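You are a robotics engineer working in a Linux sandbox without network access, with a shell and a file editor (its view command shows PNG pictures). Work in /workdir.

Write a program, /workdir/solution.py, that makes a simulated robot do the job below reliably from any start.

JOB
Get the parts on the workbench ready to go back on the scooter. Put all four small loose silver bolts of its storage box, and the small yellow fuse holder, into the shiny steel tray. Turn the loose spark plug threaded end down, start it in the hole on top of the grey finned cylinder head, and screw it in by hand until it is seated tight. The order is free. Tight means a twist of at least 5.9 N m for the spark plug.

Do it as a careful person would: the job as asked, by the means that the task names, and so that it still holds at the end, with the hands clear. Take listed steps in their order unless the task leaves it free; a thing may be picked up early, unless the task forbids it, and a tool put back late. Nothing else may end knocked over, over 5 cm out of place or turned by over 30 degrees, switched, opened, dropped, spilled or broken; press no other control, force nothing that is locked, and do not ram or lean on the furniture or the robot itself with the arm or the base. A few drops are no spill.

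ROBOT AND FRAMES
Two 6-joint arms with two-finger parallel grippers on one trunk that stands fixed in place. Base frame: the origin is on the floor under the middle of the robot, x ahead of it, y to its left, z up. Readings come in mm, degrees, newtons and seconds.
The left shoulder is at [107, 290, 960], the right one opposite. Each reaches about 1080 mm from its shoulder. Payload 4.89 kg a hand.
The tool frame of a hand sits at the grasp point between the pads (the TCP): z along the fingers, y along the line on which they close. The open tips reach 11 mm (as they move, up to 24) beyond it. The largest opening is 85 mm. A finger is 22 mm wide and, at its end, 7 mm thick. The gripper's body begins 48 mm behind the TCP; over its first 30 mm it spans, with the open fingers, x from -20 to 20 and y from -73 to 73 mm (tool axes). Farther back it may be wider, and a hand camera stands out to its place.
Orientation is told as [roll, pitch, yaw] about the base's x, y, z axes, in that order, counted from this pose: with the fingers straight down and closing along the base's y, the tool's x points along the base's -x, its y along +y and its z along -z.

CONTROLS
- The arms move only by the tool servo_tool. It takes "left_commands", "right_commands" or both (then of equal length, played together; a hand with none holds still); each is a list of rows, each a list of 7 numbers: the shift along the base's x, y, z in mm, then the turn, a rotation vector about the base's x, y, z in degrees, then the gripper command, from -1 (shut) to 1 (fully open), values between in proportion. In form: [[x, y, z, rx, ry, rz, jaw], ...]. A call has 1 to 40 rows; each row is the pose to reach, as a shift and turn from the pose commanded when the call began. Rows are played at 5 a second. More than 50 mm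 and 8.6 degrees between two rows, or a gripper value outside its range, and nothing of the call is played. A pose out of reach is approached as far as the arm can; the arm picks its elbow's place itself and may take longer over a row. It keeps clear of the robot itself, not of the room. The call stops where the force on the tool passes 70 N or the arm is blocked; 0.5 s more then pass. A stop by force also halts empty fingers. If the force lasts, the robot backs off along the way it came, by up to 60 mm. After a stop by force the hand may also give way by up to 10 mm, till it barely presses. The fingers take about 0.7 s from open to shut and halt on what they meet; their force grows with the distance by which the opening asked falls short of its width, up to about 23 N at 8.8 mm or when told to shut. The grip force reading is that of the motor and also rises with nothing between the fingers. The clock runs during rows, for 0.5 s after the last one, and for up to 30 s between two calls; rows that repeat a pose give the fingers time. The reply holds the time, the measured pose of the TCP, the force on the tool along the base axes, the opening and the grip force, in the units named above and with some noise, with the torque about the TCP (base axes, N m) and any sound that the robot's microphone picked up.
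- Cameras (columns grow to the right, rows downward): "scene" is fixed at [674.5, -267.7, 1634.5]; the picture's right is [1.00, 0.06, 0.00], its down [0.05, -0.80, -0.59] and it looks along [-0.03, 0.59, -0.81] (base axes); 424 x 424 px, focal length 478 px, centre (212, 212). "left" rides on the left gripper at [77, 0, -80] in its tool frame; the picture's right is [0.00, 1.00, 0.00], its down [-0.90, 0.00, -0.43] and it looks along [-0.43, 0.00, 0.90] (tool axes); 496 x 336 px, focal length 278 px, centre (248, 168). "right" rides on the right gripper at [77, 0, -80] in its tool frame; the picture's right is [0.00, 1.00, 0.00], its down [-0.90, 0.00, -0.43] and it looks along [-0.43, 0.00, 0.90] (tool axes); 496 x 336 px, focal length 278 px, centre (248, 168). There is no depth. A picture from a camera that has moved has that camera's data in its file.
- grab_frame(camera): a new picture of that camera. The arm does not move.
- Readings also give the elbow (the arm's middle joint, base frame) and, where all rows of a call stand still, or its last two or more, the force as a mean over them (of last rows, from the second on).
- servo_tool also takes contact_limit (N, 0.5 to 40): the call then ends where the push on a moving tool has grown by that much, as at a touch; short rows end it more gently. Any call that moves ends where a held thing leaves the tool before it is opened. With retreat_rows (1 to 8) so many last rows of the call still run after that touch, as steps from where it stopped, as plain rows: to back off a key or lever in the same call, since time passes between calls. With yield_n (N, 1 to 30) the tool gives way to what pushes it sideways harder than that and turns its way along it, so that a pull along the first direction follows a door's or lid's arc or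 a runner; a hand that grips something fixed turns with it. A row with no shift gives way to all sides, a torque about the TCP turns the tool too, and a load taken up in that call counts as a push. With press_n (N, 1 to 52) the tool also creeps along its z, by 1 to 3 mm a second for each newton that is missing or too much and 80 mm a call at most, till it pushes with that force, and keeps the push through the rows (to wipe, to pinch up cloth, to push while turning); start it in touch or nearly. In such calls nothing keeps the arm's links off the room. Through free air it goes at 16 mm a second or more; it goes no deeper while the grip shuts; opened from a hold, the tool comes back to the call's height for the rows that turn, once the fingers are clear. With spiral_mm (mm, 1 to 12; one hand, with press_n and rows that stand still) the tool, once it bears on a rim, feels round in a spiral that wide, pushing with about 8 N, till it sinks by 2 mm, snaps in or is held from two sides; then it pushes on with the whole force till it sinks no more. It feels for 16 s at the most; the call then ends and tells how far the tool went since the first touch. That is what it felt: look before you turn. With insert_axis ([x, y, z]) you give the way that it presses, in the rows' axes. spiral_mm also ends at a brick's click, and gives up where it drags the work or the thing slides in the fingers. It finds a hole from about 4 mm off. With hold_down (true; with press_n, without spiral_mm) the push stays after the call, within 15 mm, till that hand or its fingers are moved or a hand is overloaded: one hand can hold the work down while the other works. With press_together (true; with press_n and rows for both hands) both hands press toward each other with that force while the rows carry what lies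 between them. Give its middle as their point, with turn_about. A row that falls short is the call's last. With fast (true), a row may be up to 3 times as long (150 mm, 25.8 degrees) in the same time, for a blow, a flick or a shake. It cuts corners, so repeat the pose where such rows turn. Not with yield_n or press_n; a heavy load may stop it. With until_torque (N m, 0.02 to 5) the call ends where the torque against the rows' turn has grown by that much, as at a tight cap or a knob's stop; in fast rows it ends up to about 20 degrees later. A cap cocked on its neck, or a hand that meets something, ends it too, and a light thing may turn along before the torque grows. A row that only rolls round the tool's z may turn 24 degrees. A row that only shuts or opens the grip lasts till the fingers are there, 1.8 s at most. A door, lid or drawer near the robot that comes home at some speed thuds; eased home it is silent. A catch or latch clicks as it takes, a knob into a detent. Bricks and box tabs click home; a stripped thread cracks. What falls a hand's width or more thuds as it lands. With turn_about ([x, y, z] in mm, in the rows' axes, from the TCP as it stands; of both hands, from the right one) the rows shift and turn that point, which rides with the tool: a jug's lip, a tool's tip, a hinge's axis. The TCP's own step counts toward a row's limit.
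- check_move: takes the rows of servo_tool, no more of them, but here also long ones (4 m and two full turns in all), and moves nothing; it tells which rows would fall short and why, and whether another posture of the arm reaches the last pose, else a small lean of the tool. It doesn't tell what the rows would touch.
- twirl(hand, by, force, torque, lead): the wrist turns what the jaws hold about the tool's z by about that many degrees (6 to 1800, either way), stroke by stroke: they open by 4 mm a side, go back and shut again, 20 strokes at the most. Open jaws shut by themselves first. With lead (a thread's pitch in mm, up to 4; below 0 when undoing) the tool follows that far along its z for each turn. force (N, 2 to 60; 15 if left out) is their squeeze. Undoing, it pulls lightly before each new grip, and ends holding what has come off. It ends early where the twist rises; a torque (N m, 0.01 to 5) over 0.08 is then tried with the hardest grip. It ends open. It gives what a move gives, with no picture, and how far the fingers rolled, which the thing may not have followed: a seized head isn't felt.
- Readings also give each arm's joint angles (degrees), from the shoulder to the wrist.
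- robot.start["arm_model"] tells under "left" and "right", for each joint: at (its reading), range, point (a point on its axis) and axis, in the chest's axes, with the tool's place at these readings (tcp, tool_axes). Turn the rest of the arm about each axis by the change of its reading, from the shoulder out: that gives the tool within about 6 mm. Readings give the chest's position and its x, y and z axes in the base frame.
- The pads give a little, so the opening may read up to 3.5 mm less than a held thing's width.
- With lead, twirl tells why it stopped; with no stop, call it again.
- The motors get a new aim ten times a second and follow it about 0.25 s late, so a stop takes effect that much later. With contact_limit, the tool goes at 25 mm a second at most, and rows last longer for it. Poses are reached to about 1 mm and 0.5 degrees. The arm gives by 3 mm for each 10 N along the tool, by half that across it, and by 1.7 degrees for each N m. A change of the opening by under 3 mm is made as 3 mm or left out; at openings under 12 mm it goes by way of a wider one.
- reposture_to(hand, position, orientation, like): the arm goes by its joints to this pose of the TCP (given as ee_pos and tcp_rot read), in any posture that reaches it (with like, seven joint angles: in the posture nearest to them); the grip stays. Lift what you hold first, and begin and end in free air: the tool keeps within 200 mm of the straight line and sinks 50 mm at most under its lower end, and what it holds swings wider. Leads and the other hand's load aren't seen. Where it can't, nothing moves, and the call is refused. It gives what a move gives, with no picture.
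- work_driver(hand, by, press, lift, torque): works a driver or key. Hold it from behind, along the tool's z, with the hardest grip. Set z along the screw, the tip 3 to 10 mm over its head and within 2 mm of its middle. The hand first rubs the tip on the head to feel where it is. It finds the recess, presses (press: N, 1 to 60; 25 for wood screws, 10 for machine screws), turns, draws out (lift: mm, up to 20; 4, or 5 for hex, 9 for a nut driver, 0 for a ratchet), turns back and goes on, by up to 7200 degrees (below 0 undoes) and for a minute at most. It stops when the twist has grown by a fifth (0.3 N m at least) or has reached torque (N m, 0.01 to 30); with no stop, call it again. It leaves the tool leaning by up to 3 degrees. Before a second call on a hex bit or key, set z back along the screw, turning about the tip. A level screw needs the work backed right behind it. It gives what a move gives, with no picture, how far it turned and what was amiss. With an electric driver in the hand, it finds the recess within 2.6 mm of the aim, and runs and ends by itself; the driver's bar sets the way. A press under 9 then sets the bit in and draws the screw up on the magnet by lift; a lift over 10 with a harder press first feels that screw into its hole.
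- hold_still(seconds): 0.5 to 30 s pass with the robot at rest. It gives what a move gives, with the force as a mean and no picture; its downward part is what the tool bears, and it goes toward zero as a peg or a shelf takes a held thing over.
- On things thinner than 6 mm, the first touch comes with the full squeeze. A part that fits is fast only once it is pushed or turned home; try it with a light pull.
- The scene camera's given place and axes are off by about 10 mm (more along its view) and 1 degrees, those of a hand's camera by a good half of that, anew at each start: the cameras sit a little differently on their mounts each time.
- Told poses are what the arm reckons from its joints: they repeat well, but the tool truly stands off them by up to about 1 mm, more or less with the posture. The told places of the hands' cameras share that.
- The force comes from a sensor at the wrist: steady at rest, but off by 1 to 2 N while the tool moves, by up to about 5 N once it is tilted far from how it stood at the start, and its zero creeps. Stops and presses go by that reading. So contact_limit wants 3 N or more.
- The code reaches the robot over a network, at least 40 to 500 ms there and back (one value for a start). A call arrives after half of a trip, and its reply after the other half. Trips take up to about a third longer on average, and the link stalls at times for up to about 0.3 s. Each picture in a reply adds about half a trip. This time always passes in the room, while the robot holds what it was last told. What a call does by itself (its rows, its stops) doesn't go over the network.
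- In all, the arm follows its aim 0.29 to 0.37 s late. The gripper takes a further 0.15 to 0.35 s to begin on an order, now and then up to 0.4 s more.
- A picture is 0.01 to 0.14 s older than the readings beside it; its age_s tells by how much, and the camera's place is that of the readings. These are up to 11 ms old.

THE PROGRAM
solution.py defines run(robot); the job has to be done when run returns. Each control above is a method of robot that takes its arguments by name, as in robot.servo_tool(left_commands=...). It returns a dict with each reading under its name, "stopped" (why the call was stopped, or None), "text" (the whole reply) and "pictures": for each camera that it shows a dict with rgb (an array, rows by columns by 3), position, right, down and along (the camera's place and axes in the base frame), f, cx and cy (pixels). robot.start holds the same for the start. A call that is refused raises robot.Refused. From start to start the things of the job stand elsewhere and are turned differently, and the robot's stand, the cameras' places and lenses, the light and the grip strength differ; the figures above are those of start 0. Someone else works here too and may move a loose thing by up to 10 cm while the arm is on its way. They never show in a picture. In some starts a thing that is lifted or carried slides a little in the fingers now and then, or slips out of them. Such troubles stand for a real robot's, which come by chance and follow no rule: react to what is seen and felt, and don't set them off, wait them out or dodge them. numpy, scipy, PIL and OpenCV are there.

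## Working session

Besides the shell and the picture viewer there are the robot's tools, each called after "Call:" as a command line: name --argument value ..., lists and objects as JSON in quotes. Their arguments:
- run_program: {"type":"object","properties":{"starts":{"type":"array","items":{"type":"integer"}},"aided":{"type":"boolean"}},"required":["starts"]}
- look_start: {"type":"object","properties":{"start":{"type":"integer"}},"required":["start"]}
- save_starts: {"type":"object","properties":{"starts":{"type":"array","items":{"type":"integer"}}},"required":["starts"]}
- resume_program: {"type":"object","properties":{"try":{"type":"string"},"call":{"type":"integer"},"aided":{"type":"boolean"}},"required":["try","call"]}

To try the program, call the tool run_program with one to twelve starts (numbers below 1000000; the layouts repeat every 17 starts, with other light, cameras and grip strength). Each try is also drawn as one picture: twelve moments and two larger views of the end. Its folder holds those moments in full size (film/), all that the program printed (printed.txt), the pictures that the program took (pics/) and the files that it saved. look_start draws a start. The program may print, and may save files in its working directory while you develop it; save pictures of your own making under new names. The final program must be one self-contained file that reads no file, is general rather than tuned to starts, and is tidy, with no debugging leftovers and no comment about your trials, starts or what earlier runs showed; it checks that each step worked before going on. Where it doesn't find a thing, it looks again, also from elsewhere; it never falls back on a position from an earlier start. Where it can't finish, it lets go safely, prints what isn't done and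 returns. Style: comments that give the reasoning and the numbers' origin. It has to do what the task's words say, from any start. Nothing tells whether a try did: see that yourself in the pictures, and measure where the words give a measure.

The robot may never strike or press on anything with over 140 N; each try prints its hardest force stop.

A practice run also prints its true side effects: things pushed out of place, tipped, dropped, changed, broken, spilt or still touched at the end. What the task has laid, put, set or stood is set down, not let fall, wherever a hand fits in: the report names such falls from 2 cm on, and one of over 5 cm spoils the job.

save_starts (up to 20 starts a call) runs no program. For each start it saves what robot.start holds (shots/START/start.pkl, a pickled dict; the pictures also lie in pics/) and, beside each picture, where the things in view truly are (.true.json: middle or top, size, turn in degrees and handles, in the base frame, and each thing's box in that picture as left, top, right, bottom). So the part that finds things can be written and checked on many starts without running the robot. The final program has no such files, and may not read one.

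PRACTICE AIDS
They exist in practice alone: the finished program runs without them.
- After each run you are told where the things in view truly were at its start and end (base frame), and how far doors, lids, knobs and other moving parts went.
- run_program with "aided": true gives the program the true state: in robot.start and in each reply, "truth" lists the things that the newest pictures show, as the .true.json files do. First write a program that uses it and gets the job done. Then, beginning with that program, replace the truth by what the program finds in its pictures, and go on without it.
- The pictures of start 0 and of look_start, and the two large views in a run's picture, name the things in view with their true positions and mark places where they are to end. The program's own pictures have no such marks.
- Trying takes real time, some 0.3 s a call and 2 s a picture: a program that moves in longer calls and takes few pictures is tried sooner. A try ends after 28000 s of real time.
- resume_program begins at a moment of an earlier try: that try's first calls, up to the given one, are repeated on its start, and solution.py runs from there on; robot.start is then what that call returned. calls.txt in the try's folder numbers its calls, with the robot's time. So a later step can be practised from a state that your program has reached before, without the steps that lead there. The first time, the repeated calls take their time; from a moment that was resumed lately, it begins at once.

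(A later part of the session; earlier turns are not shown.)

Call:
run_program --starts '[1]' --aided true

```text
start 1: the program ran to its end; ended at 22 s after 17 calls; force stops 0; side effects: none; picture: runs/002_start1/film.png
truly, at the start (base frame, mm): box bolt middle [450.0, -107.0, 807.0], turned -93.0 degrees; parts tray middle [550.0, -20.0, 812.0], turned -90.0 degrees; box bolt middle [420.0, -27.0, 807.0], turned -96.0 degrees; box bolt middle [331.0, 251.0, 811.0], turned 37.0 degrees; box bolt middle [356.0, 1.0, 811.0], turned -106.0 degrees; fuse holder middle [517.0, 269.0, 806.0], turned 89.0 degrees; cylinder head middle [750.0, 70.0, 849.0], turned -90.0 degrees; drive case cover middle [650.0, 319.0, 813.0], turned -90.0 degrees; spark plug middle [516.0, 130.0, 808.0], turned -90.0 degrees; plug spanner middle [840.0, 357.0, 811.0], turned 0.0 degrees; scooter battery middle [770.0, -150.0, 850.0], turned -15.0 degrees; 8 mm T-wrench middle [665.0, -202.0, 806.0], turned 0.0 degrees
truly, at the end (base frame, mm): box bolt middle [450.0, -107.0, 807.0], turned -93.0 degrees; parts tray middle [550.0, -20.0, 812.0], turned -90.0 degrees; box bolt middle [420.0, -27.0, 807.0], turned -96.0 degrees; box bolt middle [331.0, 251.0, 811.0], turned 37.0 degrees; box bolt middle [356.0, 1.0, 811.0], turned -106.0 degrees; fuse holder middle [517.0, 269.0, 806.0], turned 89.0 degrees; cylinder head middle [750.0, 70.0, 849.0], turned -90.0 degrees; scooter battery middle [770.0, -150.0, 850.0], turned -15.0 degrees; measuring jug middle [990.0, 50.0, 872.0], turned -90.0 degrees; spark plug middle [516.0, 130.0, 808.0], turned -90.0 degrees; drive case cover middle [650.0, 319.0, 813.0], turned -90.0 degrees; plug spanner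 middle [840.0, 357.0, 811.0], turned 0.0 degrees; 8 mm T-wrench middle [665.0, -202.0, 806.0], turned 0.0 degrees; air box lid middle [980.0, -220.0, 871.0], turned -90.0 degrees; air filter box middle [980.0, -200.0, 825.0], turned -90.0 degrees; motor oil bottle middle [1010.0, 410.0, 911.0], turned -80.0 degrees
0.0]
left joints allow a turn about the tool's z of: [100.0, -240.0]
chest position: [0.2, 0.0, 960.3]
chest axes: [[1.0, 0.0, 0.0], [0.0, 1.0, 0.0], [0.0, 0.0, 1.0]]
taken [{'name': 'box bolt', 'centre': [450.0, -107.0, 807.0], 'size': [14.0, 14.0, 22.0], 'yaw': -93.0, 'tilt': 90, 'foot_top_z': [800.0, 814.0]}, {'name': 'parts tray', 'centre': [550.0, -20.0, 812.0], 'size': [160.0, 110.0, 25.0], 'yaw': -90.0, 'tilt': 0, 'foot_top_z': [800.0, 825.0]}, {'name': 'box bolt', 'centre': [420.0, -27.0, 807.0], 'size': [14.0, 14.0, 22.0], 'yaw': -96.0, 'tilt': 90, 'foot_top_z': [800.0, 814.0]}, {'name': 'box bolt', 'centre': [331.0, 251.0, 811.0], 'size': [14.0, 14.0, 22.0], 'yaw': 37.0, 'tilt': 0, 'foot_top_z': [800.0, 821.0]}, {'name': 'box bolt', 'centre': [356.0, 1.0, 811.0], 'size': [14.0, 14.0, 22.0], 'yaw': -106.0, 'tilt': 0, 'foot_top_z': [800.0, 821.0]}, {'name': 'fuse holder', 'centre': [517.0, 269.0, 806.0], 'size': [64.0, 18.0, 12.0], 'yaw': 89.0, 'tilt': 0, 'foot_top_z': [800.0, 812.0]}, {'name': 'cylinder head', 'centre': [750.0, 70.0, 849.0], 'size': [190.0, 176.0, 98.0], 'yaw': -90.0, 'tilt': 0, 'foot_top_z': [800.0, 898.0]}, {'name': 'scooter battery', 'centre': [770.0, -150.0, 850.0], 'size': [71.0, 114.0, 101.0], 'yaw': -15.0, 'tilt': 0, 'foot_top_z': [800.0, 901.0]}, {'name': 'measuring jug', 'centre': [990.0, 50.0, 872.0], 'size': [173.0, 120.0, 145.0], 'yaw': -90.0, 'tilt': 0, 'foot_top_z': [800.0, 945.0], 'handles': [[990.0, -30.0, 880.0]]}, {'name':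 'spark plug', 'centre': [516.0, 130.0, 808.0], 'size': [18.0, 16.0, 66.0], 'yaw': -90.0, 'tilt': 90, 'foot_top_z': [800.0, 816.0]}, {'name': 'drive case cover', 'centre': [650.0, 319.0, 813.0], 'size': [272.0, 140.0, 27.0], 'yaw': -90.0, 'tilt': 0, 'foot_top_z': [800.0, 827.0]}, {'name': 'plug spanner', 'centre': [840.0, 357.0, 811.0], 'size': [180.0, 22.0, 155.0], 'yaw': 0.0, 'tilt': 94, 'foot_top_z': [794.0, 827.0]}, {'name': '8 mm T-wrench', 'centre': [665.0, -202.0, 806.0], 'size': [180.0, 14.0, 265.0], 'yaw': 0.0, 'tilt': 91, 'foot_top_z': [798.0, 815.0]}, {'name': 'air box lid', 'centre': [980.0, -220.0, 871.0], 'size': [196.0, 136.0, 41.0], 'yaw': -90.0, 'tilt': 0, 'foot_top_z': [850.0, 891.0]}, {'name': 'air filter box', 'centre': [980.0, -200.0, 825.0], 'size': [230.0, 130.0, 50.0], 'yaw': -90.0, 'tilt': 0, 'foot_top_z': [800.0, 850.0]}, {'name': 'motor oil bottle', 'centre': [1010.0, 410.0, 911.0], 'size': [117.0, 58.0, 223.0], 'yaw': -80.0, 'tilt': 0, 'foot_top_z': [800.0, 1023.0]}]
```

```bash
cd /workdir; ls -R runs | head -80; cut -c1-700 runs/002_start1/printed.txt | head -80; cat runs/002_start1/calls.txt | cut -c1-200
```

```text
runs:
002_start1

runs/002_start1:
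calls.txt
film
film.png
pics
printed.txt
solution.py

runs/002_start1/film:
00_0s.png
01_0s.png
02_7s.png
03_7s.png
04_7s.png
05_13s.png
06_13s.png
07_18s.png
08_18s.png
09_18s.png
10_22s.png
11_22s.png

runs/002_start1/pics:
000_left.json
000_left.png
000_right.json
000_right.png
000_scene.json
000_scene.png
002_left.json
002_left.png
004_left.json
004_left.png
007_left.json
007_left.png
011_left.json
011_left.png
013_left.json
013_left.png
016_left.json
016_left.png
020_left.json
020_left.png
/workdir/runs/002_start1 ['.link', 'solution.py', 'printed.txt', 'pics'] 3.13.15 (main, Aug  5 2026, 12:25:43) [GCC 15.3.0] True ['Refused', '__class__', '__delattr__', '__dict__', '__dir__', '__doc__', '__eq__', '__firstlineno__', '__format__', '__ge__', '__getattr__', '__getattribute__', '__getstate__', '__gt__', '__hash__', '__init__', '__init_subclass__', '__le__', '__lt__', '__module__', '__ne__', '__new__', '__reduce__', '__reduce_ex__', '__repr__', '__setattr__', '__sizeof__', '__static_attributes__', '__str__', '__subclasshook__', '__weakref__', '_answer', '_n', 'start']
[{'name': 'box bolt', 'centre': [450.0, -107.0, 807.0], 'size': [14.0, 14.0, 22.0], 'yaw': -93.0, 'tilt': 90, 'foot_top_z': [800.0, 814.0]}, {'name': 'parts tray', 'centre': [550.0, -20.0, 812.0], 'size': [160.0, 110.0, 25.0], 'yaw': -90.0, 'tilt': 0, 'foot_top_z': [800.0, 825.0]}, {'name': 'box bolt', 'centre': [420.0, -27.0, 807.0], 'size': [14.0, 14.0, 22.0], 'yaw': -96.0, 'tilt': 90, 'foot_top_z': [800.0, 814.0]}, {'name': 'box bolt', 'centre': [331.0, 251.0, 811.0], 'size': [14.0, 14.0, 22.0], 'yaw': 37.0, 'tilt': 0, 'foot_top_z': [800.0, 821.0]}, {'name': 'box bolt', 'centre': [356.0, 1.0, 811.0], 'size': [14.0, 14.0, 22.0], 'yaw': -106.0, 'tilt': 0, 'foot_top_z': [800.0, 821.0]}, {'na
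clock: 2.0
left_ee_pos: [516.0, 129.7, 957.5]
left_tcp_rot: [0.1, 0.0, 0.0]
left_ft_force: [0.2, 0.1, 0.1]
left_moment: [-0.02, 0.04, 0.0]
left_grip_width: 85.3
left_grip_force: 0.1
left_joint angles: [18.2, 10.2, 0.0, 106.9, 117.1, 90.1, 18.2]
left_elbow: [129.0, 390.2, 1377.9]
right_ee_pos: [548.7, -116.1, 1122.5]
right_tcp_rot: [0.0, 0.0, -0.1]
right_ft_force: [-0.2, -0.1, -0.2]
right_moment: [0.01, -0.02, 0.0]
right_grip_width: 85.3
right_grip_force: 0.0
right_joint angles: [18.4, 9.2, 0.0, 83.0, 92.2, 90.1, 18.5]
right_elbow: [122.1, -392.1, 1380.0]
left joints allow a turn about the tool's z of: [190.0, -150.0]
chest position: [0.2, 0.0, 960.3]
chest axes: [[1.0, 0.0, 0.0], [0.0, 1.0, 0.0], [0.0, 0.0, 1.0]] dict_keys(['stopped', 'text', 'clock', 'left_ee_pos', 'left_tcp_rot', 'left_ft_force', 'left_moment', 'left_grip_width', 'left_grip_force', 'left_joint angles', 'left_elbow', 'right_ee_pos', 'right_tcp_rot', 'right_ft_force', 'right_moment', 'right_grip_width', 'right_grip_force', 'right_joint angles', 'right_elbow', "left joints allow a turn about the tool's z of", 'chest position', 'chest axes', 'truth', 'pictures']) []
taken dict_keys(['stopped', 'text', 'taken', 'truth', 'pictures'])
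clock: 3.7
left_ee_pos: [546.3, 129.9, 848.4]
left_tcp_rot: [0.0, 0.1, 0.0]
left_ft_force: [0.1, -0.1, 0.1]
left_moment: [0.02, 0.0, 0.0]
left_grip_width: 85.3
left_grip_force: 0.0
left_joint angles: [17.1, 22.1, 0.0, 110.1, 132.1, 90.0, 17.1]
left_elbow: [210.9, 366.1, 1354.0]
right_ee_pos: [548.7, -116.2, 1122.6]
right_tcp_rot: [0.0, -0.1, -0.1]
right_ft_force: [-0.2, -0.5, -0.6]
right_moment: [0.06, -0.03, 0.0]
right_grip_width: 85.3
right_grip_force: 0.1
right_joint angles: [18.4, 9.2, 0.0, 83.0, 92.3, 90.0, 18.5]
right_elbow: [122.1, -392.1, 1380.0]
left joints allow a turn about the tool's z of: [190.0, -150.0]
chest position: [0.2, 0.0, 960.3]
chest axes: [[1.0, 0.0, 0.0], [0.0, 1.0, 0.0001], [0.0, -0.0001, 1.0]]
clock: 7.1
left_ee_pos: [515.9, 130.5, 838.0]
left_tcp_rot: [-0.1, -0.1, -90.0]
left_ft_force: [0.2, -0.1, 0.3]
left_moment: [0.02, 0.03, 0.0]
left_grip_width: 85.3
left_grip_force: 0.2
left_joint angles: [18.0, 20.3, 0.0, 115.0, 135.3, 89.9, -72.0]
left_elbow: [197.9, 367.9, 1359.1]
right_ee_pos: [548.7, -116.2, 1122.5]
right_tcp_rot: [0.0, -0.1, -0.1]
right_ft_force: [0.1, -0.1, -0.6]
right_moment: [0.0, 0.01, 0.0]
right_grip_width: 85.3
right_grip_force: 0.0
right_joint angles: [18.4, 9.2, 0.0, 83.0, 92.2, 90.0, 18.5]
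right_elbow: [122.1, -392.1, 1380.0]
left joints allow a turn about the tool's z of: [100.0, -240.0]
chest position: [0.2, 0.0, 960.3]
chest axes: [[1.0, 0.0, 0.0], [0.0, 1.0, 0.0], [0.0, 0.0, 1.0]]
taken [{'name': 'box bolt', 'centre': [450.0, -107.0, 807.0], 'size': [14.0, 14.0, 22.0], 'yaw': -93.0, 'tilt': 90, 'foot_top_z': [800.0, 814.0]}, {'name': 'parts tray', 'centre': [550.0, -20.0, 812.0], 'size': [160.0, 110.0, 25.0], 'yaw': -90.0, 'tilt': 0, 'foot_top_z': [800.0, 825.0]}, {'name': 'box bolt', 'centre': [420.0, -27.0, 807.0], 'size': [14.0, 14.0, 22.0], 'yaw': -96.0, 'tilt': 90, 'foot_top_z': [800.0, 814.0]}, {'name': 'box bolt', 'centre': [331.0, 251.0, 811.0], 'size': [14.0, 14.0, 22.0], 'yaw': 37.0, 'tilt': 0, 'foot_top_z': [800.0, 821.0]}, {'name': 'box bolt', 'centre': [356.0, 1.0, 811.0], 'size': [14.0, 14.0, 22.0], 'yaw': -106.0, 'tilt': 0, 'foot_top_z': [800.0, 821.0]}
1 2.0 s servo_tool
2 2.1 s grab_frame
3 3.7 s servo_tool
4 3.8 s grab_frame
5 7.1 s servo_tool
6 7.3 s grab_frame
7 10.6 s servo_tool
8 12.8 s servo_tool
9 13.0 s grab_frame
10 14.5 s servo_tool
11 14.7 s grab_frame
12 18.0 s servo_tool
13 18.2 s grab_frame
14 19.9 s servo_tool
15 20.9 s servo_tool
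16 21.9 s servo_tool
17 22.1 s grab_frame
```

View /workdir/runs/002_start1/film.png

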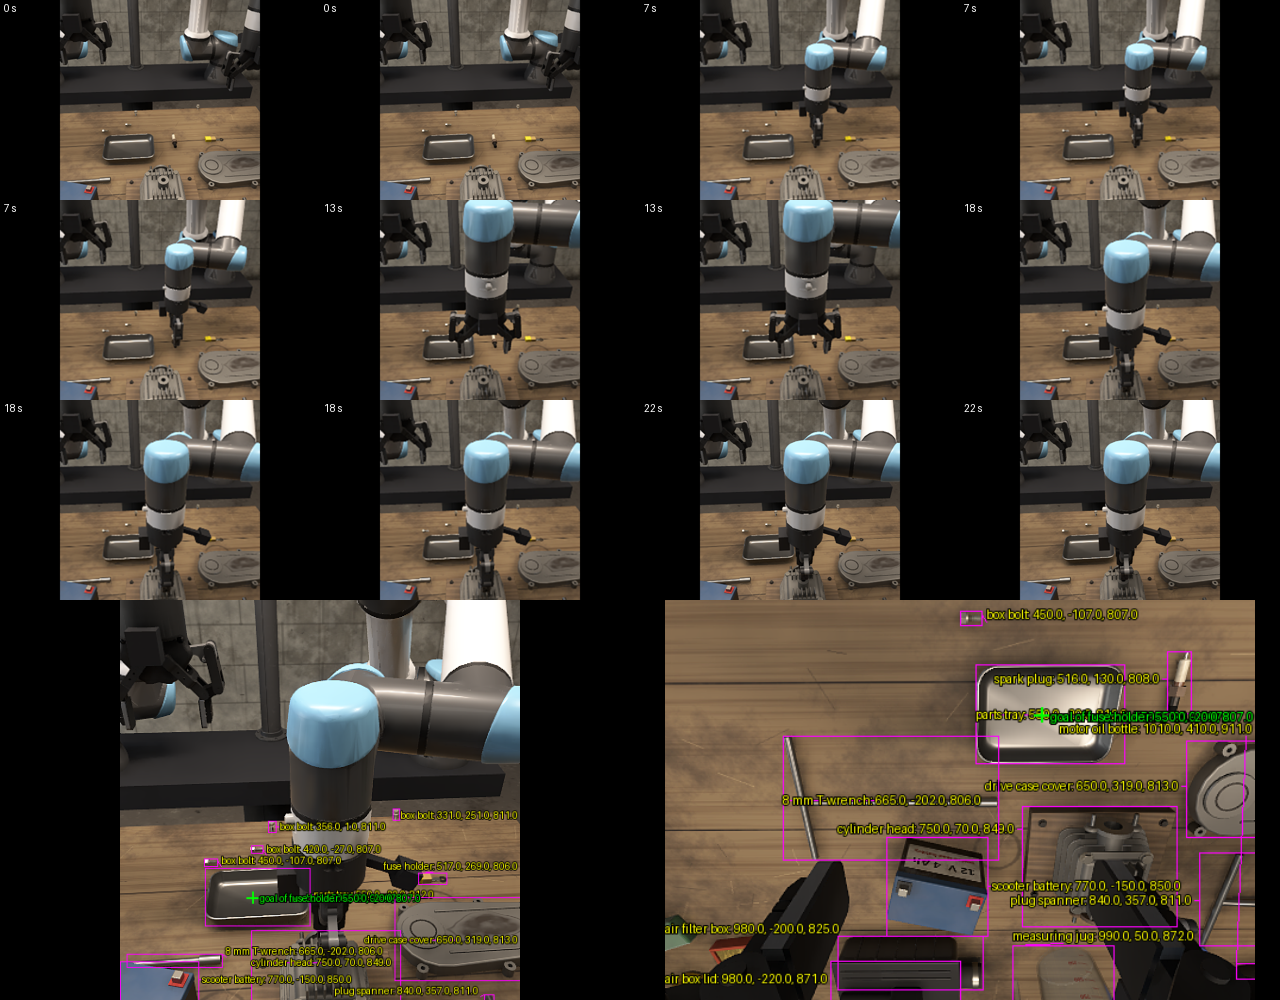

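```bash
cd /workdir; cat > mont.py <<'EOF'
import sys,cv2,numpy as np,os
out,cols,scale=sys.argv[1],int(sys.argv[2]),float(sys.argv[3])
ims=[]
for f in sys.argv[4:]:
    im=cv2.imread(f); im=cv2.resize(im,None,fx=scale,fy=scale,interpolation=cv2.INTER_CUBIC if scale>1 else cv2.INTER_AREA)
    cv2.putText(im,os.path.basename(f)[:-4],(4,16),0,0.5,(0,255,255),1); ims.append(im)
h=max(i.shape[0] for i in ims); w=max(i.shape[1] for i in ims)
ims=[cv2.copyMakeBorder(i,0,h-i.shape[0],0,w-i.shape[1],0) for i in ims]
while len(ims)%cols: ims.append(np.zeros_like(ims[0]))
cv2.imwrite(out,np.vstack([np.hstack(ims[r:r+cols]) for r in range(0,len(ims),cols)]))
EOF
P=runs/002_start1/pics; python3 mont.py v/a.png 2 2 $P/002_left.png $P/004_left.png $P/007_left.png $P/011_left.png; python3 mont.py v/b.png 2 2 $P/013_left.png $P/016_left.png $P/020_left.png
```

```text
(no output)
```

View /workdir/v/a.png

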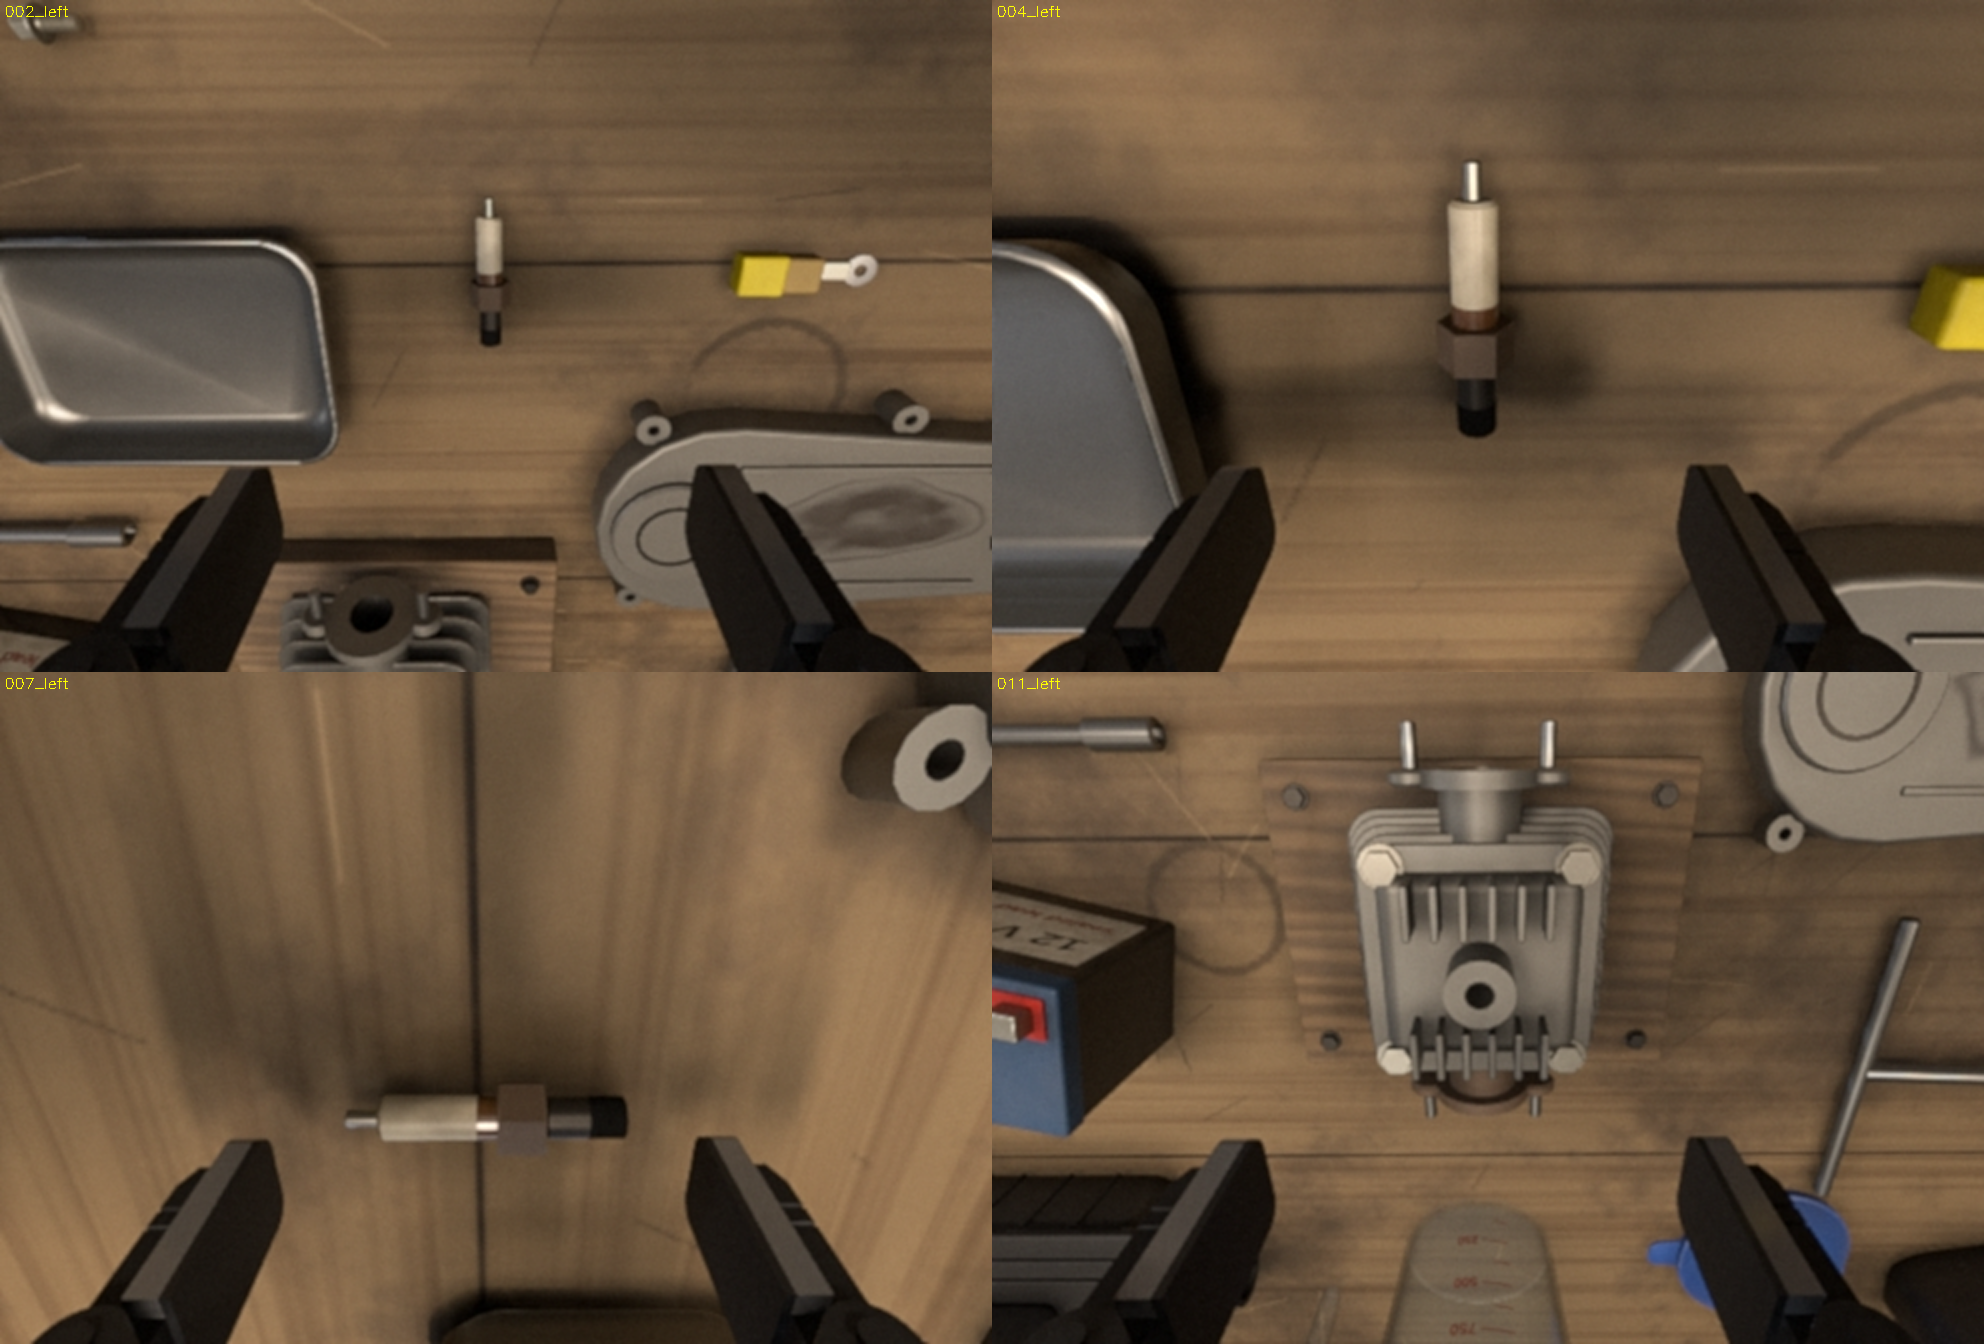

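View /workdir/v/b.png

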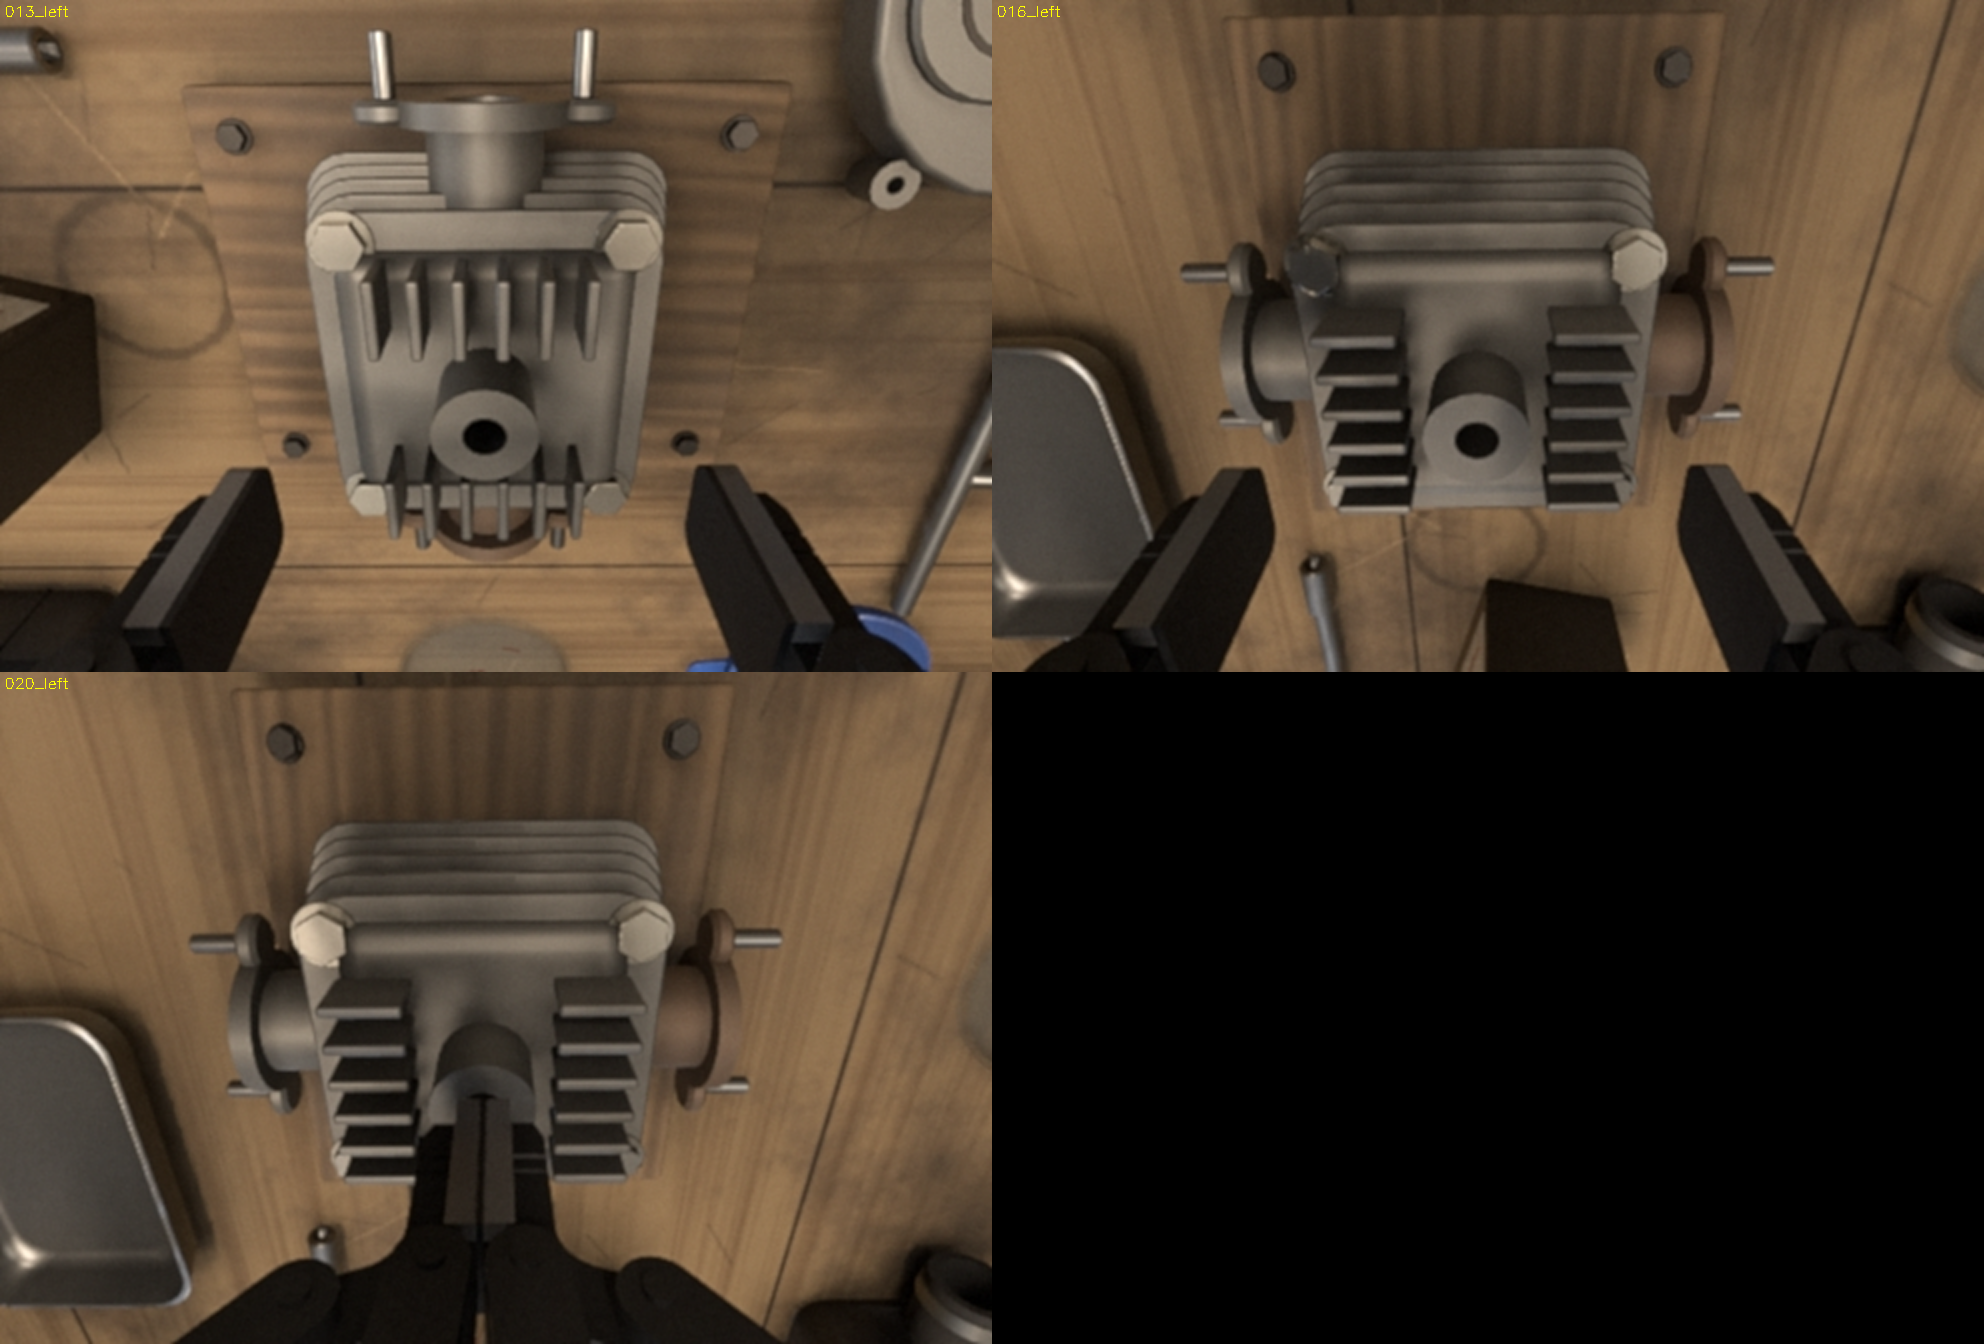

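```bash
cd /workdir; cat > dev.py <<'EOF'
import numpy as np, os, sys, pickle
from scipy.spatial.transform import Rotation as Rot
np.set_printoptions(precision=2,suppress=True,linewidth=160)
R0=np.diag([-1.,1,-1])
def Rof(rpy): return Rot.from_euler('xyz',rpy,degrees=True).as_matrix()@R0
def rot(ax,deg): ax=np.array(ax,float); return Rot.from_rotvec(ax/np.linalg.norm(ax)*deg,degrees=True).as_matrix()
def frame(z,x):
    z=np.array(z,float);z/=np.linalg.norm(z);x=np.array(x,float);x=x-z*(x@z);x/=np.linalg.norm(x)
    return np.column_stack([x,np.cross(z,x),z])
class Arm:
    def __init__(s,robot,side,jaw=1.0):
        s.r=robot; s.side=side; s.take(robot.start); s.jaw=jaw
    def take(s,rep):
        s.rep=rep; s.p=np.array(rep[s.side+'_ee_pos'],float); s.R=Rof(rep[s.side+'_tcp_rot'])
        s.F=np.array(rep[s.side+'_ft_force']); s.M=np.array(rep[s.side+'_moment']); s.w=rep[s.side+'_grip_width']
        return rep
    def rows(s,rows,**kw):
        return s.take(s.r.servo_tool(**{s.side+'_commands':[[float(x) for x in r] for r in rows]},**kw))
    def go(s,p,R=None,jaw=None,step=40,rstep=8,**kw):
        R=s.R if R is None else R
        if jaw is not None: s.jaw=jaw
        d=np.array(p,float)-s.p; rv=Rot.from_matrix(R@s.R.T).as_rotvec(degrees=True)
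        n=int(max(1,np.ceil(np.linalg.norm(d)/step),np.ceil(np.linalg.norm(rv)/rstep)))
        return s.rows([[*(d*k/n),*(rv*k/n),s.jaw] for k in range(1,n+1)],**kw)
    def grip(s,jaw,n=1):
        s.jaw=jaw; return s.rows([[0]*6+[jaw]]*n)
    def show(s,tag=''):
        r=s.rep; k=s.side
        extra=[l for l in r['text'].split('\n') if not l.startswith(('left','right','chest','clock'))]
        print(tag,r['clock'],k,s.p,r[k+'_tcp_rot'],'F',s.F,'M',s.M,'w',s.w,'g',r[k+'_grip_force'],'q',r[k+'_joint angles'],r['stopped'],extra)
def truth(rep,name): return [t for t in rep['truth'] if t['name']==name]
def jaw(w): return w/42.5-1
EOF
cat > solution.py <<'EOF'
import sys; sys.path.insert(0,'/workdir')
from dev import *
def run(robot):
    L=Arm(robot,'left'); Rr=Arm(robot,'right')
    pl=np.array(truth(robot.start,'spark plug')[0]['centre']); hd=np.array(truth(robot.start,'cylinder head')[0]['centre'])
    a=np.radians(30)
    Rg=frame([np.sin(a),0,-np.cos(a)],[-1,0,0])
    # ceramic middle is 13.5 behind the centre
    g=pl+[-11,0,0]
    tip=g+[0,0,-1.0]
    p=tip-Rg[:,2]*24
    L.go(p+[0,0,80],Rg,jaw(30)); L.show()
    L.go(p,Rg,step=15,contact_limit=5); L.show('down')
    robot.grab_frame(camera='left')
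    L.grip(-1);L.show('grip')
    rel=L.R.T@(pl+[33,0,0]-L.p); ax=L.R.T@np.array([1,0,0.])
    L.go(L.p+[0,0,150]);L.show('up')
    print(truth(robot.grab_frame(camera='left'),'spark plug'))
    Ri=rot([0,1,0],90)@Rg
    Ri=rot([0,0,1],180)@Ri
    hole=np.array([hd[0],hd[1],898.])
    print(Ri, Ri@ax)
    L.go(L.p+[0,0,50],Rof([0,0,0]))
    L.go(L.p,Rof([0,0,-90]));L.show()
    Ri=rot([0,0,1],-90)@rot([0,1,0],90)@Rg
    L.go(L.p,Ri);L.show()
    L.go(hole+[0,0,40]-Ri@rel,Ri);L.show()
    L.go(hole+[0,0,10]-Ri@rel,Ri);L.show()
    print(truth(robot.grab_frame(camera='left'),'spark plug'))
    robot.grab_frame(camera='scene')
EOF
```

```text
(no output)
```

Call:
run_program --starts '[1]' --aided true

```text
start 1: the program ran to its end; ended at 20 s after 13 calls; force stops 0; side effects: spark plug is still touched; picture: runs/003_start1/film.png
truly, at the start (base frame, mm): box bolt middle [450.0, -107.0, 807.0], turned -93.0 degrees; parts tray middle [550.0, -20.0, 812.0], turned -90.0 degrees; box bolt middle [420.0, -27.0, 807.0], turned -96.0 degrees; box bolt middle [331.0, 251.0, 811.0], turned 37.0 degrees; box bolt middle [356.0, 1.0, 811.0], turned -106.0 degrees; fuse holder middle [517.0, 269.0, 806.0], turned 89.0 degrees; cylinder head middle [750.0, 70.0, 849.0], turned -90.0 degrees; drive case cover middle [650.0, 319.0, 813.0], turned -90.0 degrees; spark plug middle [516.0, 130.0, 808.0], turned -90.0 degrees; plug spanner middle [840.0, 357.0, 811.0], turned 0.0 degrees; scooter battery middle [770.0, -150.0, 850.0], turned -15.0 degrees; 8 mm T-wrench middle [665.0, -202.0, 806.0], turned 0.0 degrees
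truly, at the end (base frame, mm): box bolt middle [450.0, -107.0, 807.0], turned -93.0 degrees; parts tray middle [550.0, -20.0, 812.0], turned -90.0 degrees; box bolt middle [420.0, -27.0, 807.0], turned -96.0 degrees; box bolt middle [331.0, 251.0, 811.0], turned 37.0 degrees; box bolt middle [356.0, 1.0, 811.0], turned -106.0 degrees; fuse holder middle [517.0, 269.0, 806.0], turned 89.0 degrees; cylinder head middle [750.0, 70.0, 849.0], turned -90.0 degrees; spark plug middle [494.0, 142.0, 1001.0], turned -180.0 degrees; drive case cover middle [650.0, 319.0, 813.0], turned -90.0 degrees; scooter battery middle [770.0, -150.0, 850.0], turned -15.0 degrees; 8 mm T-wrench middle [665.0, -202.0, 806.0], turned 0.0 degrees
 2.1 left [492.4 130.6 908. ] [0.1, -30.0, -0.2] F [3.4 2.5 0.2] M [-0.34  0.41 -0.15] w 29.6 g 0.0 q [24.6, 9.8, 0.0, 132.0, 169.5, 102.1, 21.4] None []
down 6.2 left [493.  129.8 828.1] [0.0, -30.0, 0.3] F [3.1 2.4 0.7] M [-0.34  0.4  -0.12] w 29.6 g 0.0 q [24.7, 22.6, 0.0, 134.4, 184.6, 102.2, 22.0] None []
grip 8.1 left [494.  129.5 828. ] [0.0, -29.9, 0.3] F [3.4 2.3 0.5] M [-0.33  0.4  -0.12] w 10.4 g 41.0 q [24.7, 22.7, 0.0, 134.2, 184.5, 102.2, 22.0] None []
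up 9.7 left [493.5 129.9 977.8] [0.0, -29.9, 0.3] F [ 3.3  2.4 -0.6] M [-0.32  0.38 -0.14] w 10.4 g 40.7 q [24.7, 1.3, 0.0, 127.1, 155.9, 102.2, 22.0] None []
[{'name': 'spark plug', 'centre': [515.0, 130.0, 958.0], 'size': [18.0, 16.0, 66.0], 'yaw': -89.0, 'tilt': 90, 'foot_top_z': [950.0, 966.0]}]
[[ 0.5  -0.    0.87]
 [-0.   -1.   -0.  ]
 [ 0.87  0.   -0.5 ]] [-0.    0.01 -1.  ]
 14.8 left [ 493.6  129.  1027.4] [-0.1, -0.2, -90.0] F [ 0.  -0.1 -0.5] M [0.03 0.01 0.  ] w 10.4 g 40.9 q [18.9, 4.0, 0.0, 102.9, 106.9, 89.8, -71.1] None []
 17.0 left [ 493.9  129.2 1027.5] [0.2, 43.2, -89.9] F [ 3.7  1.  -0.1] M [-0.19  0.38  0.4 ] w 10.4 g 40.4 q [34.2, 20.6, 0.0, 85.3, 78.1, 124.6, -47.0] None []
 18.0 left [ 493.8  129.2 1027.4] [0.2, 43.2, -89.9] F [ 3.7  1.  -0.1] M [-0.18  0.38  0.4 ] w 10.4 g 40.5 q [34.2, 20.6, 0.0, 85.3, 78.2, 124.6, -47.0] None []
 19.0 left [ 493.8  129.2 1027.4] [0.2, 43.2, -89.9] F [ 3.7  1.1 -0.1] M [-0.2   0.38  0.4 ] w 10.4 g 40.6 q [34.2, 20.6, 0.0, 85.3, 78.2, 124.6, -47.0] None []
[{'name': 'spark plug', 'centre': [494.0, 142.0, 1001.0], 'size': [18.0, 16.0, 66.0], 'yaw': -180.0, 'tilt': 17, 'foot_top_z': [967.0, 1034.0]}]
```

```bash
cd /workdir; cat runs/003_start1/printed.txt | head -5; ls runs/003_start1/pics; P=runs/003_start1/pics; python3 mont.py v/a.png 2 1.5 $(ls $P/*.png | tail -4)
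```

```text
 2.1 left [492.4 130.6 908. ] [0.1, -30.0, -0.2] F [3.4 2.5 0.2] M [-0.34  0.41 -0.15] w 29.6 g 0.0 q [24.6, 9.8, 0.0, 132.0, 169.5, 102.1, 21.4] None []
down 6.2 left [493.  129.8 828.1] [0.0, -30.0, 0.3] F [3.1 2.4 0.7] M [-0.34  0.4  -0.12] w 29.6 g 0.0 q [24.7, 22.6, 0.0, 134.4, 184.6, 102.2, 22.0] None []
grip 8.1 left [494.  129.5 828. ] [0.0, -29.9, 0.3] F [3.4 2.3 0.5] M [-0.33  0.4  -0.12] w 10.4 g 41.0 q [24.7, 22.7, 0.0, 134.2, 184.5, 102.2, 22.0] None []
up 9.7 left [493.5 129.9 977.8] [0.0, -29.9, 0.3] F [ 3.3  2.4 -0.6] M [-0.32  0.38 -0.14] w 10.4 g 40.7 q [24.7, 1.3, 0.0, 127.1, 155.9, 102.2, 22.0] None []
[{'name': 'spark plug', 'centre': [515.0, 130.0, 958.0], 'size': [18.0, 16.0, 66.0], 'yaw': -89.0, 'tilt': 90, 'foot_top_z': [950.0, 966.0]}]
000_left.json
000_left.png
000_right.json
000_right.png
000_scene.json
000_scene.png
004_left.json
004_left.png
007_left.json
007_left.png
015_left.json
015_left.png
016_scene.json
016_scene.png
```

View /workdir/v/a.png

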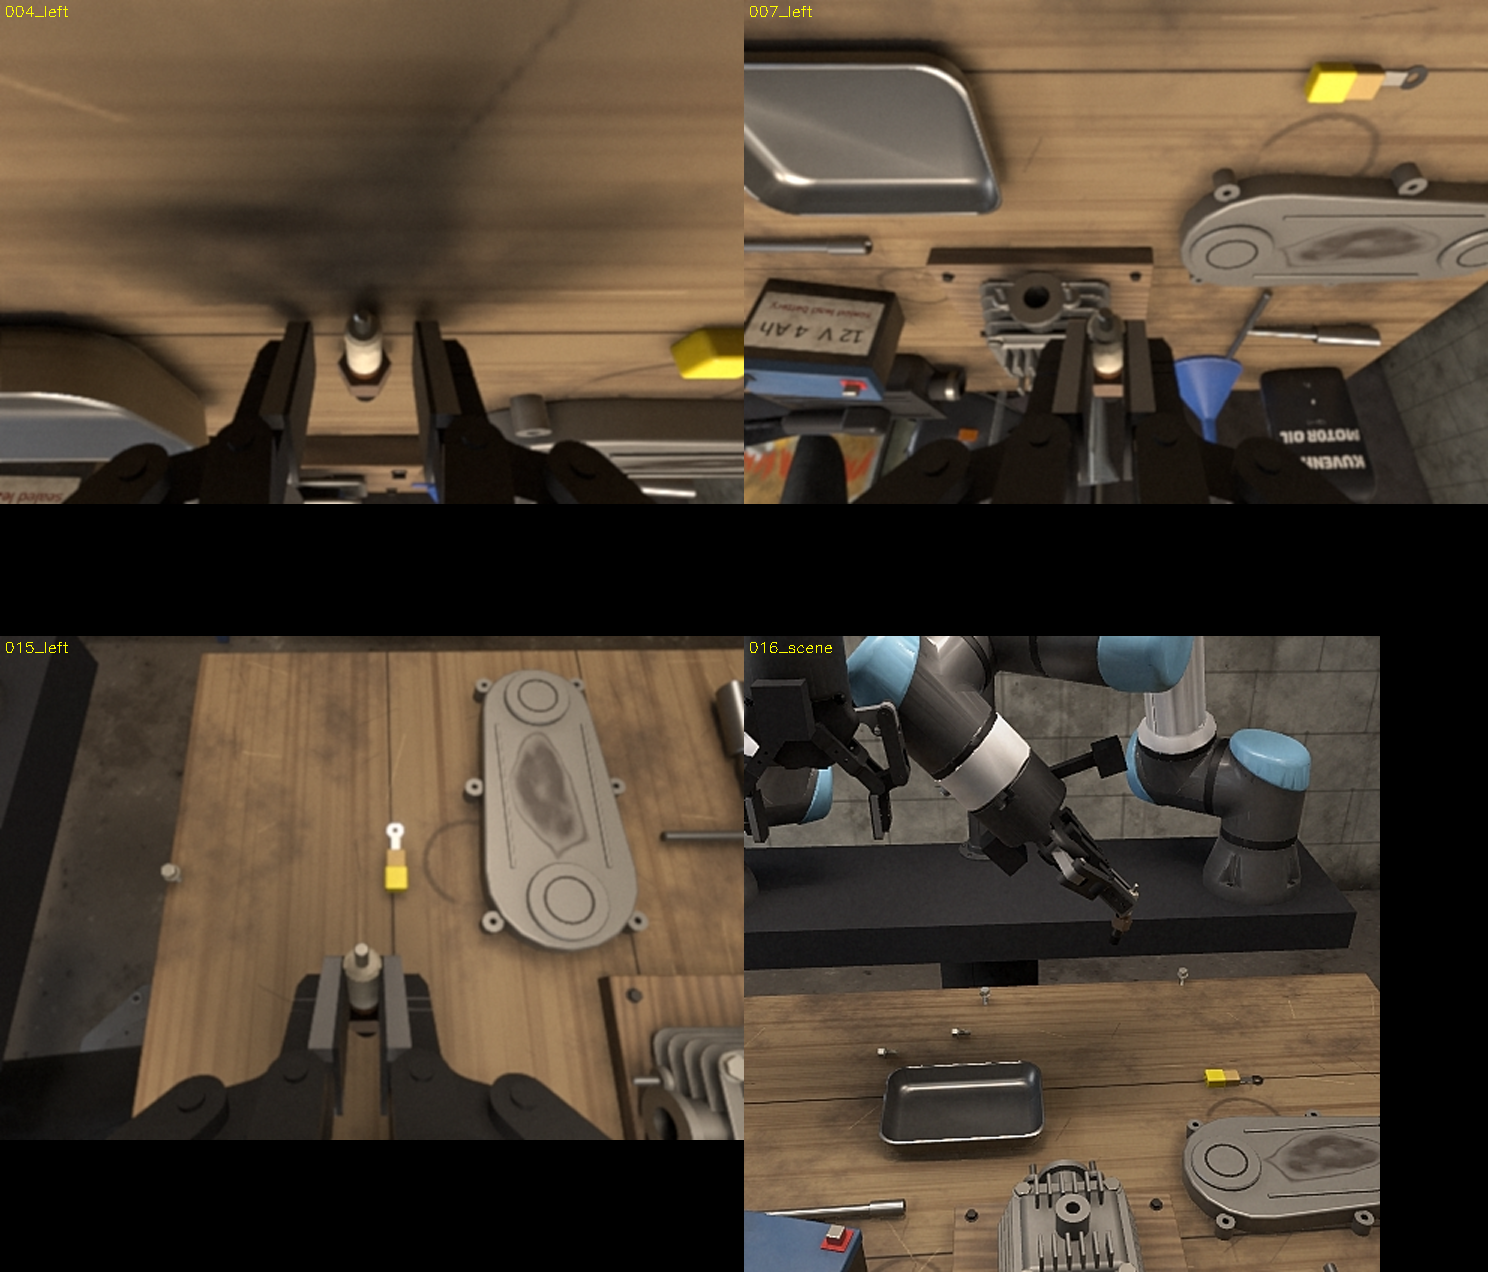

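```bash
cd /workdir; cat > solution.py <<'EOF'
import sys; sys.path.insert(0,'/workdir')
from dev import *
def run(robot):
    L=Arm(robot,'left',-1); Rr=Arm(robot,'right')
    Rr.go([500,-400,1100])
    pl=np.array([515,130,958.]); hd=np.array([750,70,898.])
    Rg=L.R.copy()
    rel=L.R.T@(pl+[33,0,0]-L.p); ax=L.R.T@np.array([1,0,0.])
    L.go(L.p+[0,0,50],Rof([0,0,0]))
    L.go(L.p,Rof([0,0,90]));L.show()
    Ri=rot([0,0,1],90)@rot([0,1,0],90)@Rg
    L.go(L.p,Ri);L.show()
    L.go(hd+[0,0,40]-Ri@rel,Ri);L.show()
    L.go(hd+[0,0,10]-Ri@rel,Ri);L.show()
    t=truth(robot.grab_frame(camera='left'),'spark plug');print(t)
    c=np.array(t[0]['centre'])
    L.go(L.p+[hd[0]-c[0],hd[1]-c[1],-6],Ri);L.show()
    t=truth(robot.grab_frame(camera='scene'),'spark plug');print(t)
    L.go(L.p+[0,0,-20],Ri,step=2,contact_limit=4);L.show()
    t=truth(robot.grab_frame(camera='scene'),'spark plug');print(t)
    L.rows([[0,0,0,0,0,0,-1]]*5,press_n=8,spiral_mm=4,insert_axis=[0,0,-1]);L.show()
    t=truth(robot.grab_frame(camera='scene'),'spark plug');print(t)
    robot.grab_frame(camera='left')
EOF
cat runs/003_start1/calls.txt
```

```text
1 2.1 s servo_tool
2 6.2 s servo_tool
3 6.4 s grab_frame
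4 8.1 s servo_tool
5 9.7 s servo_tool
6 9.8 s grab_frame
7 11.6 s servo_tool
8 14.8 s servo_tool
9 17.0 s servo_tool
10 18.0 s servo_tool
11 19.0 s servo_tool
12 19.2 s grab_frame
13 19.5 s grab_frame
```

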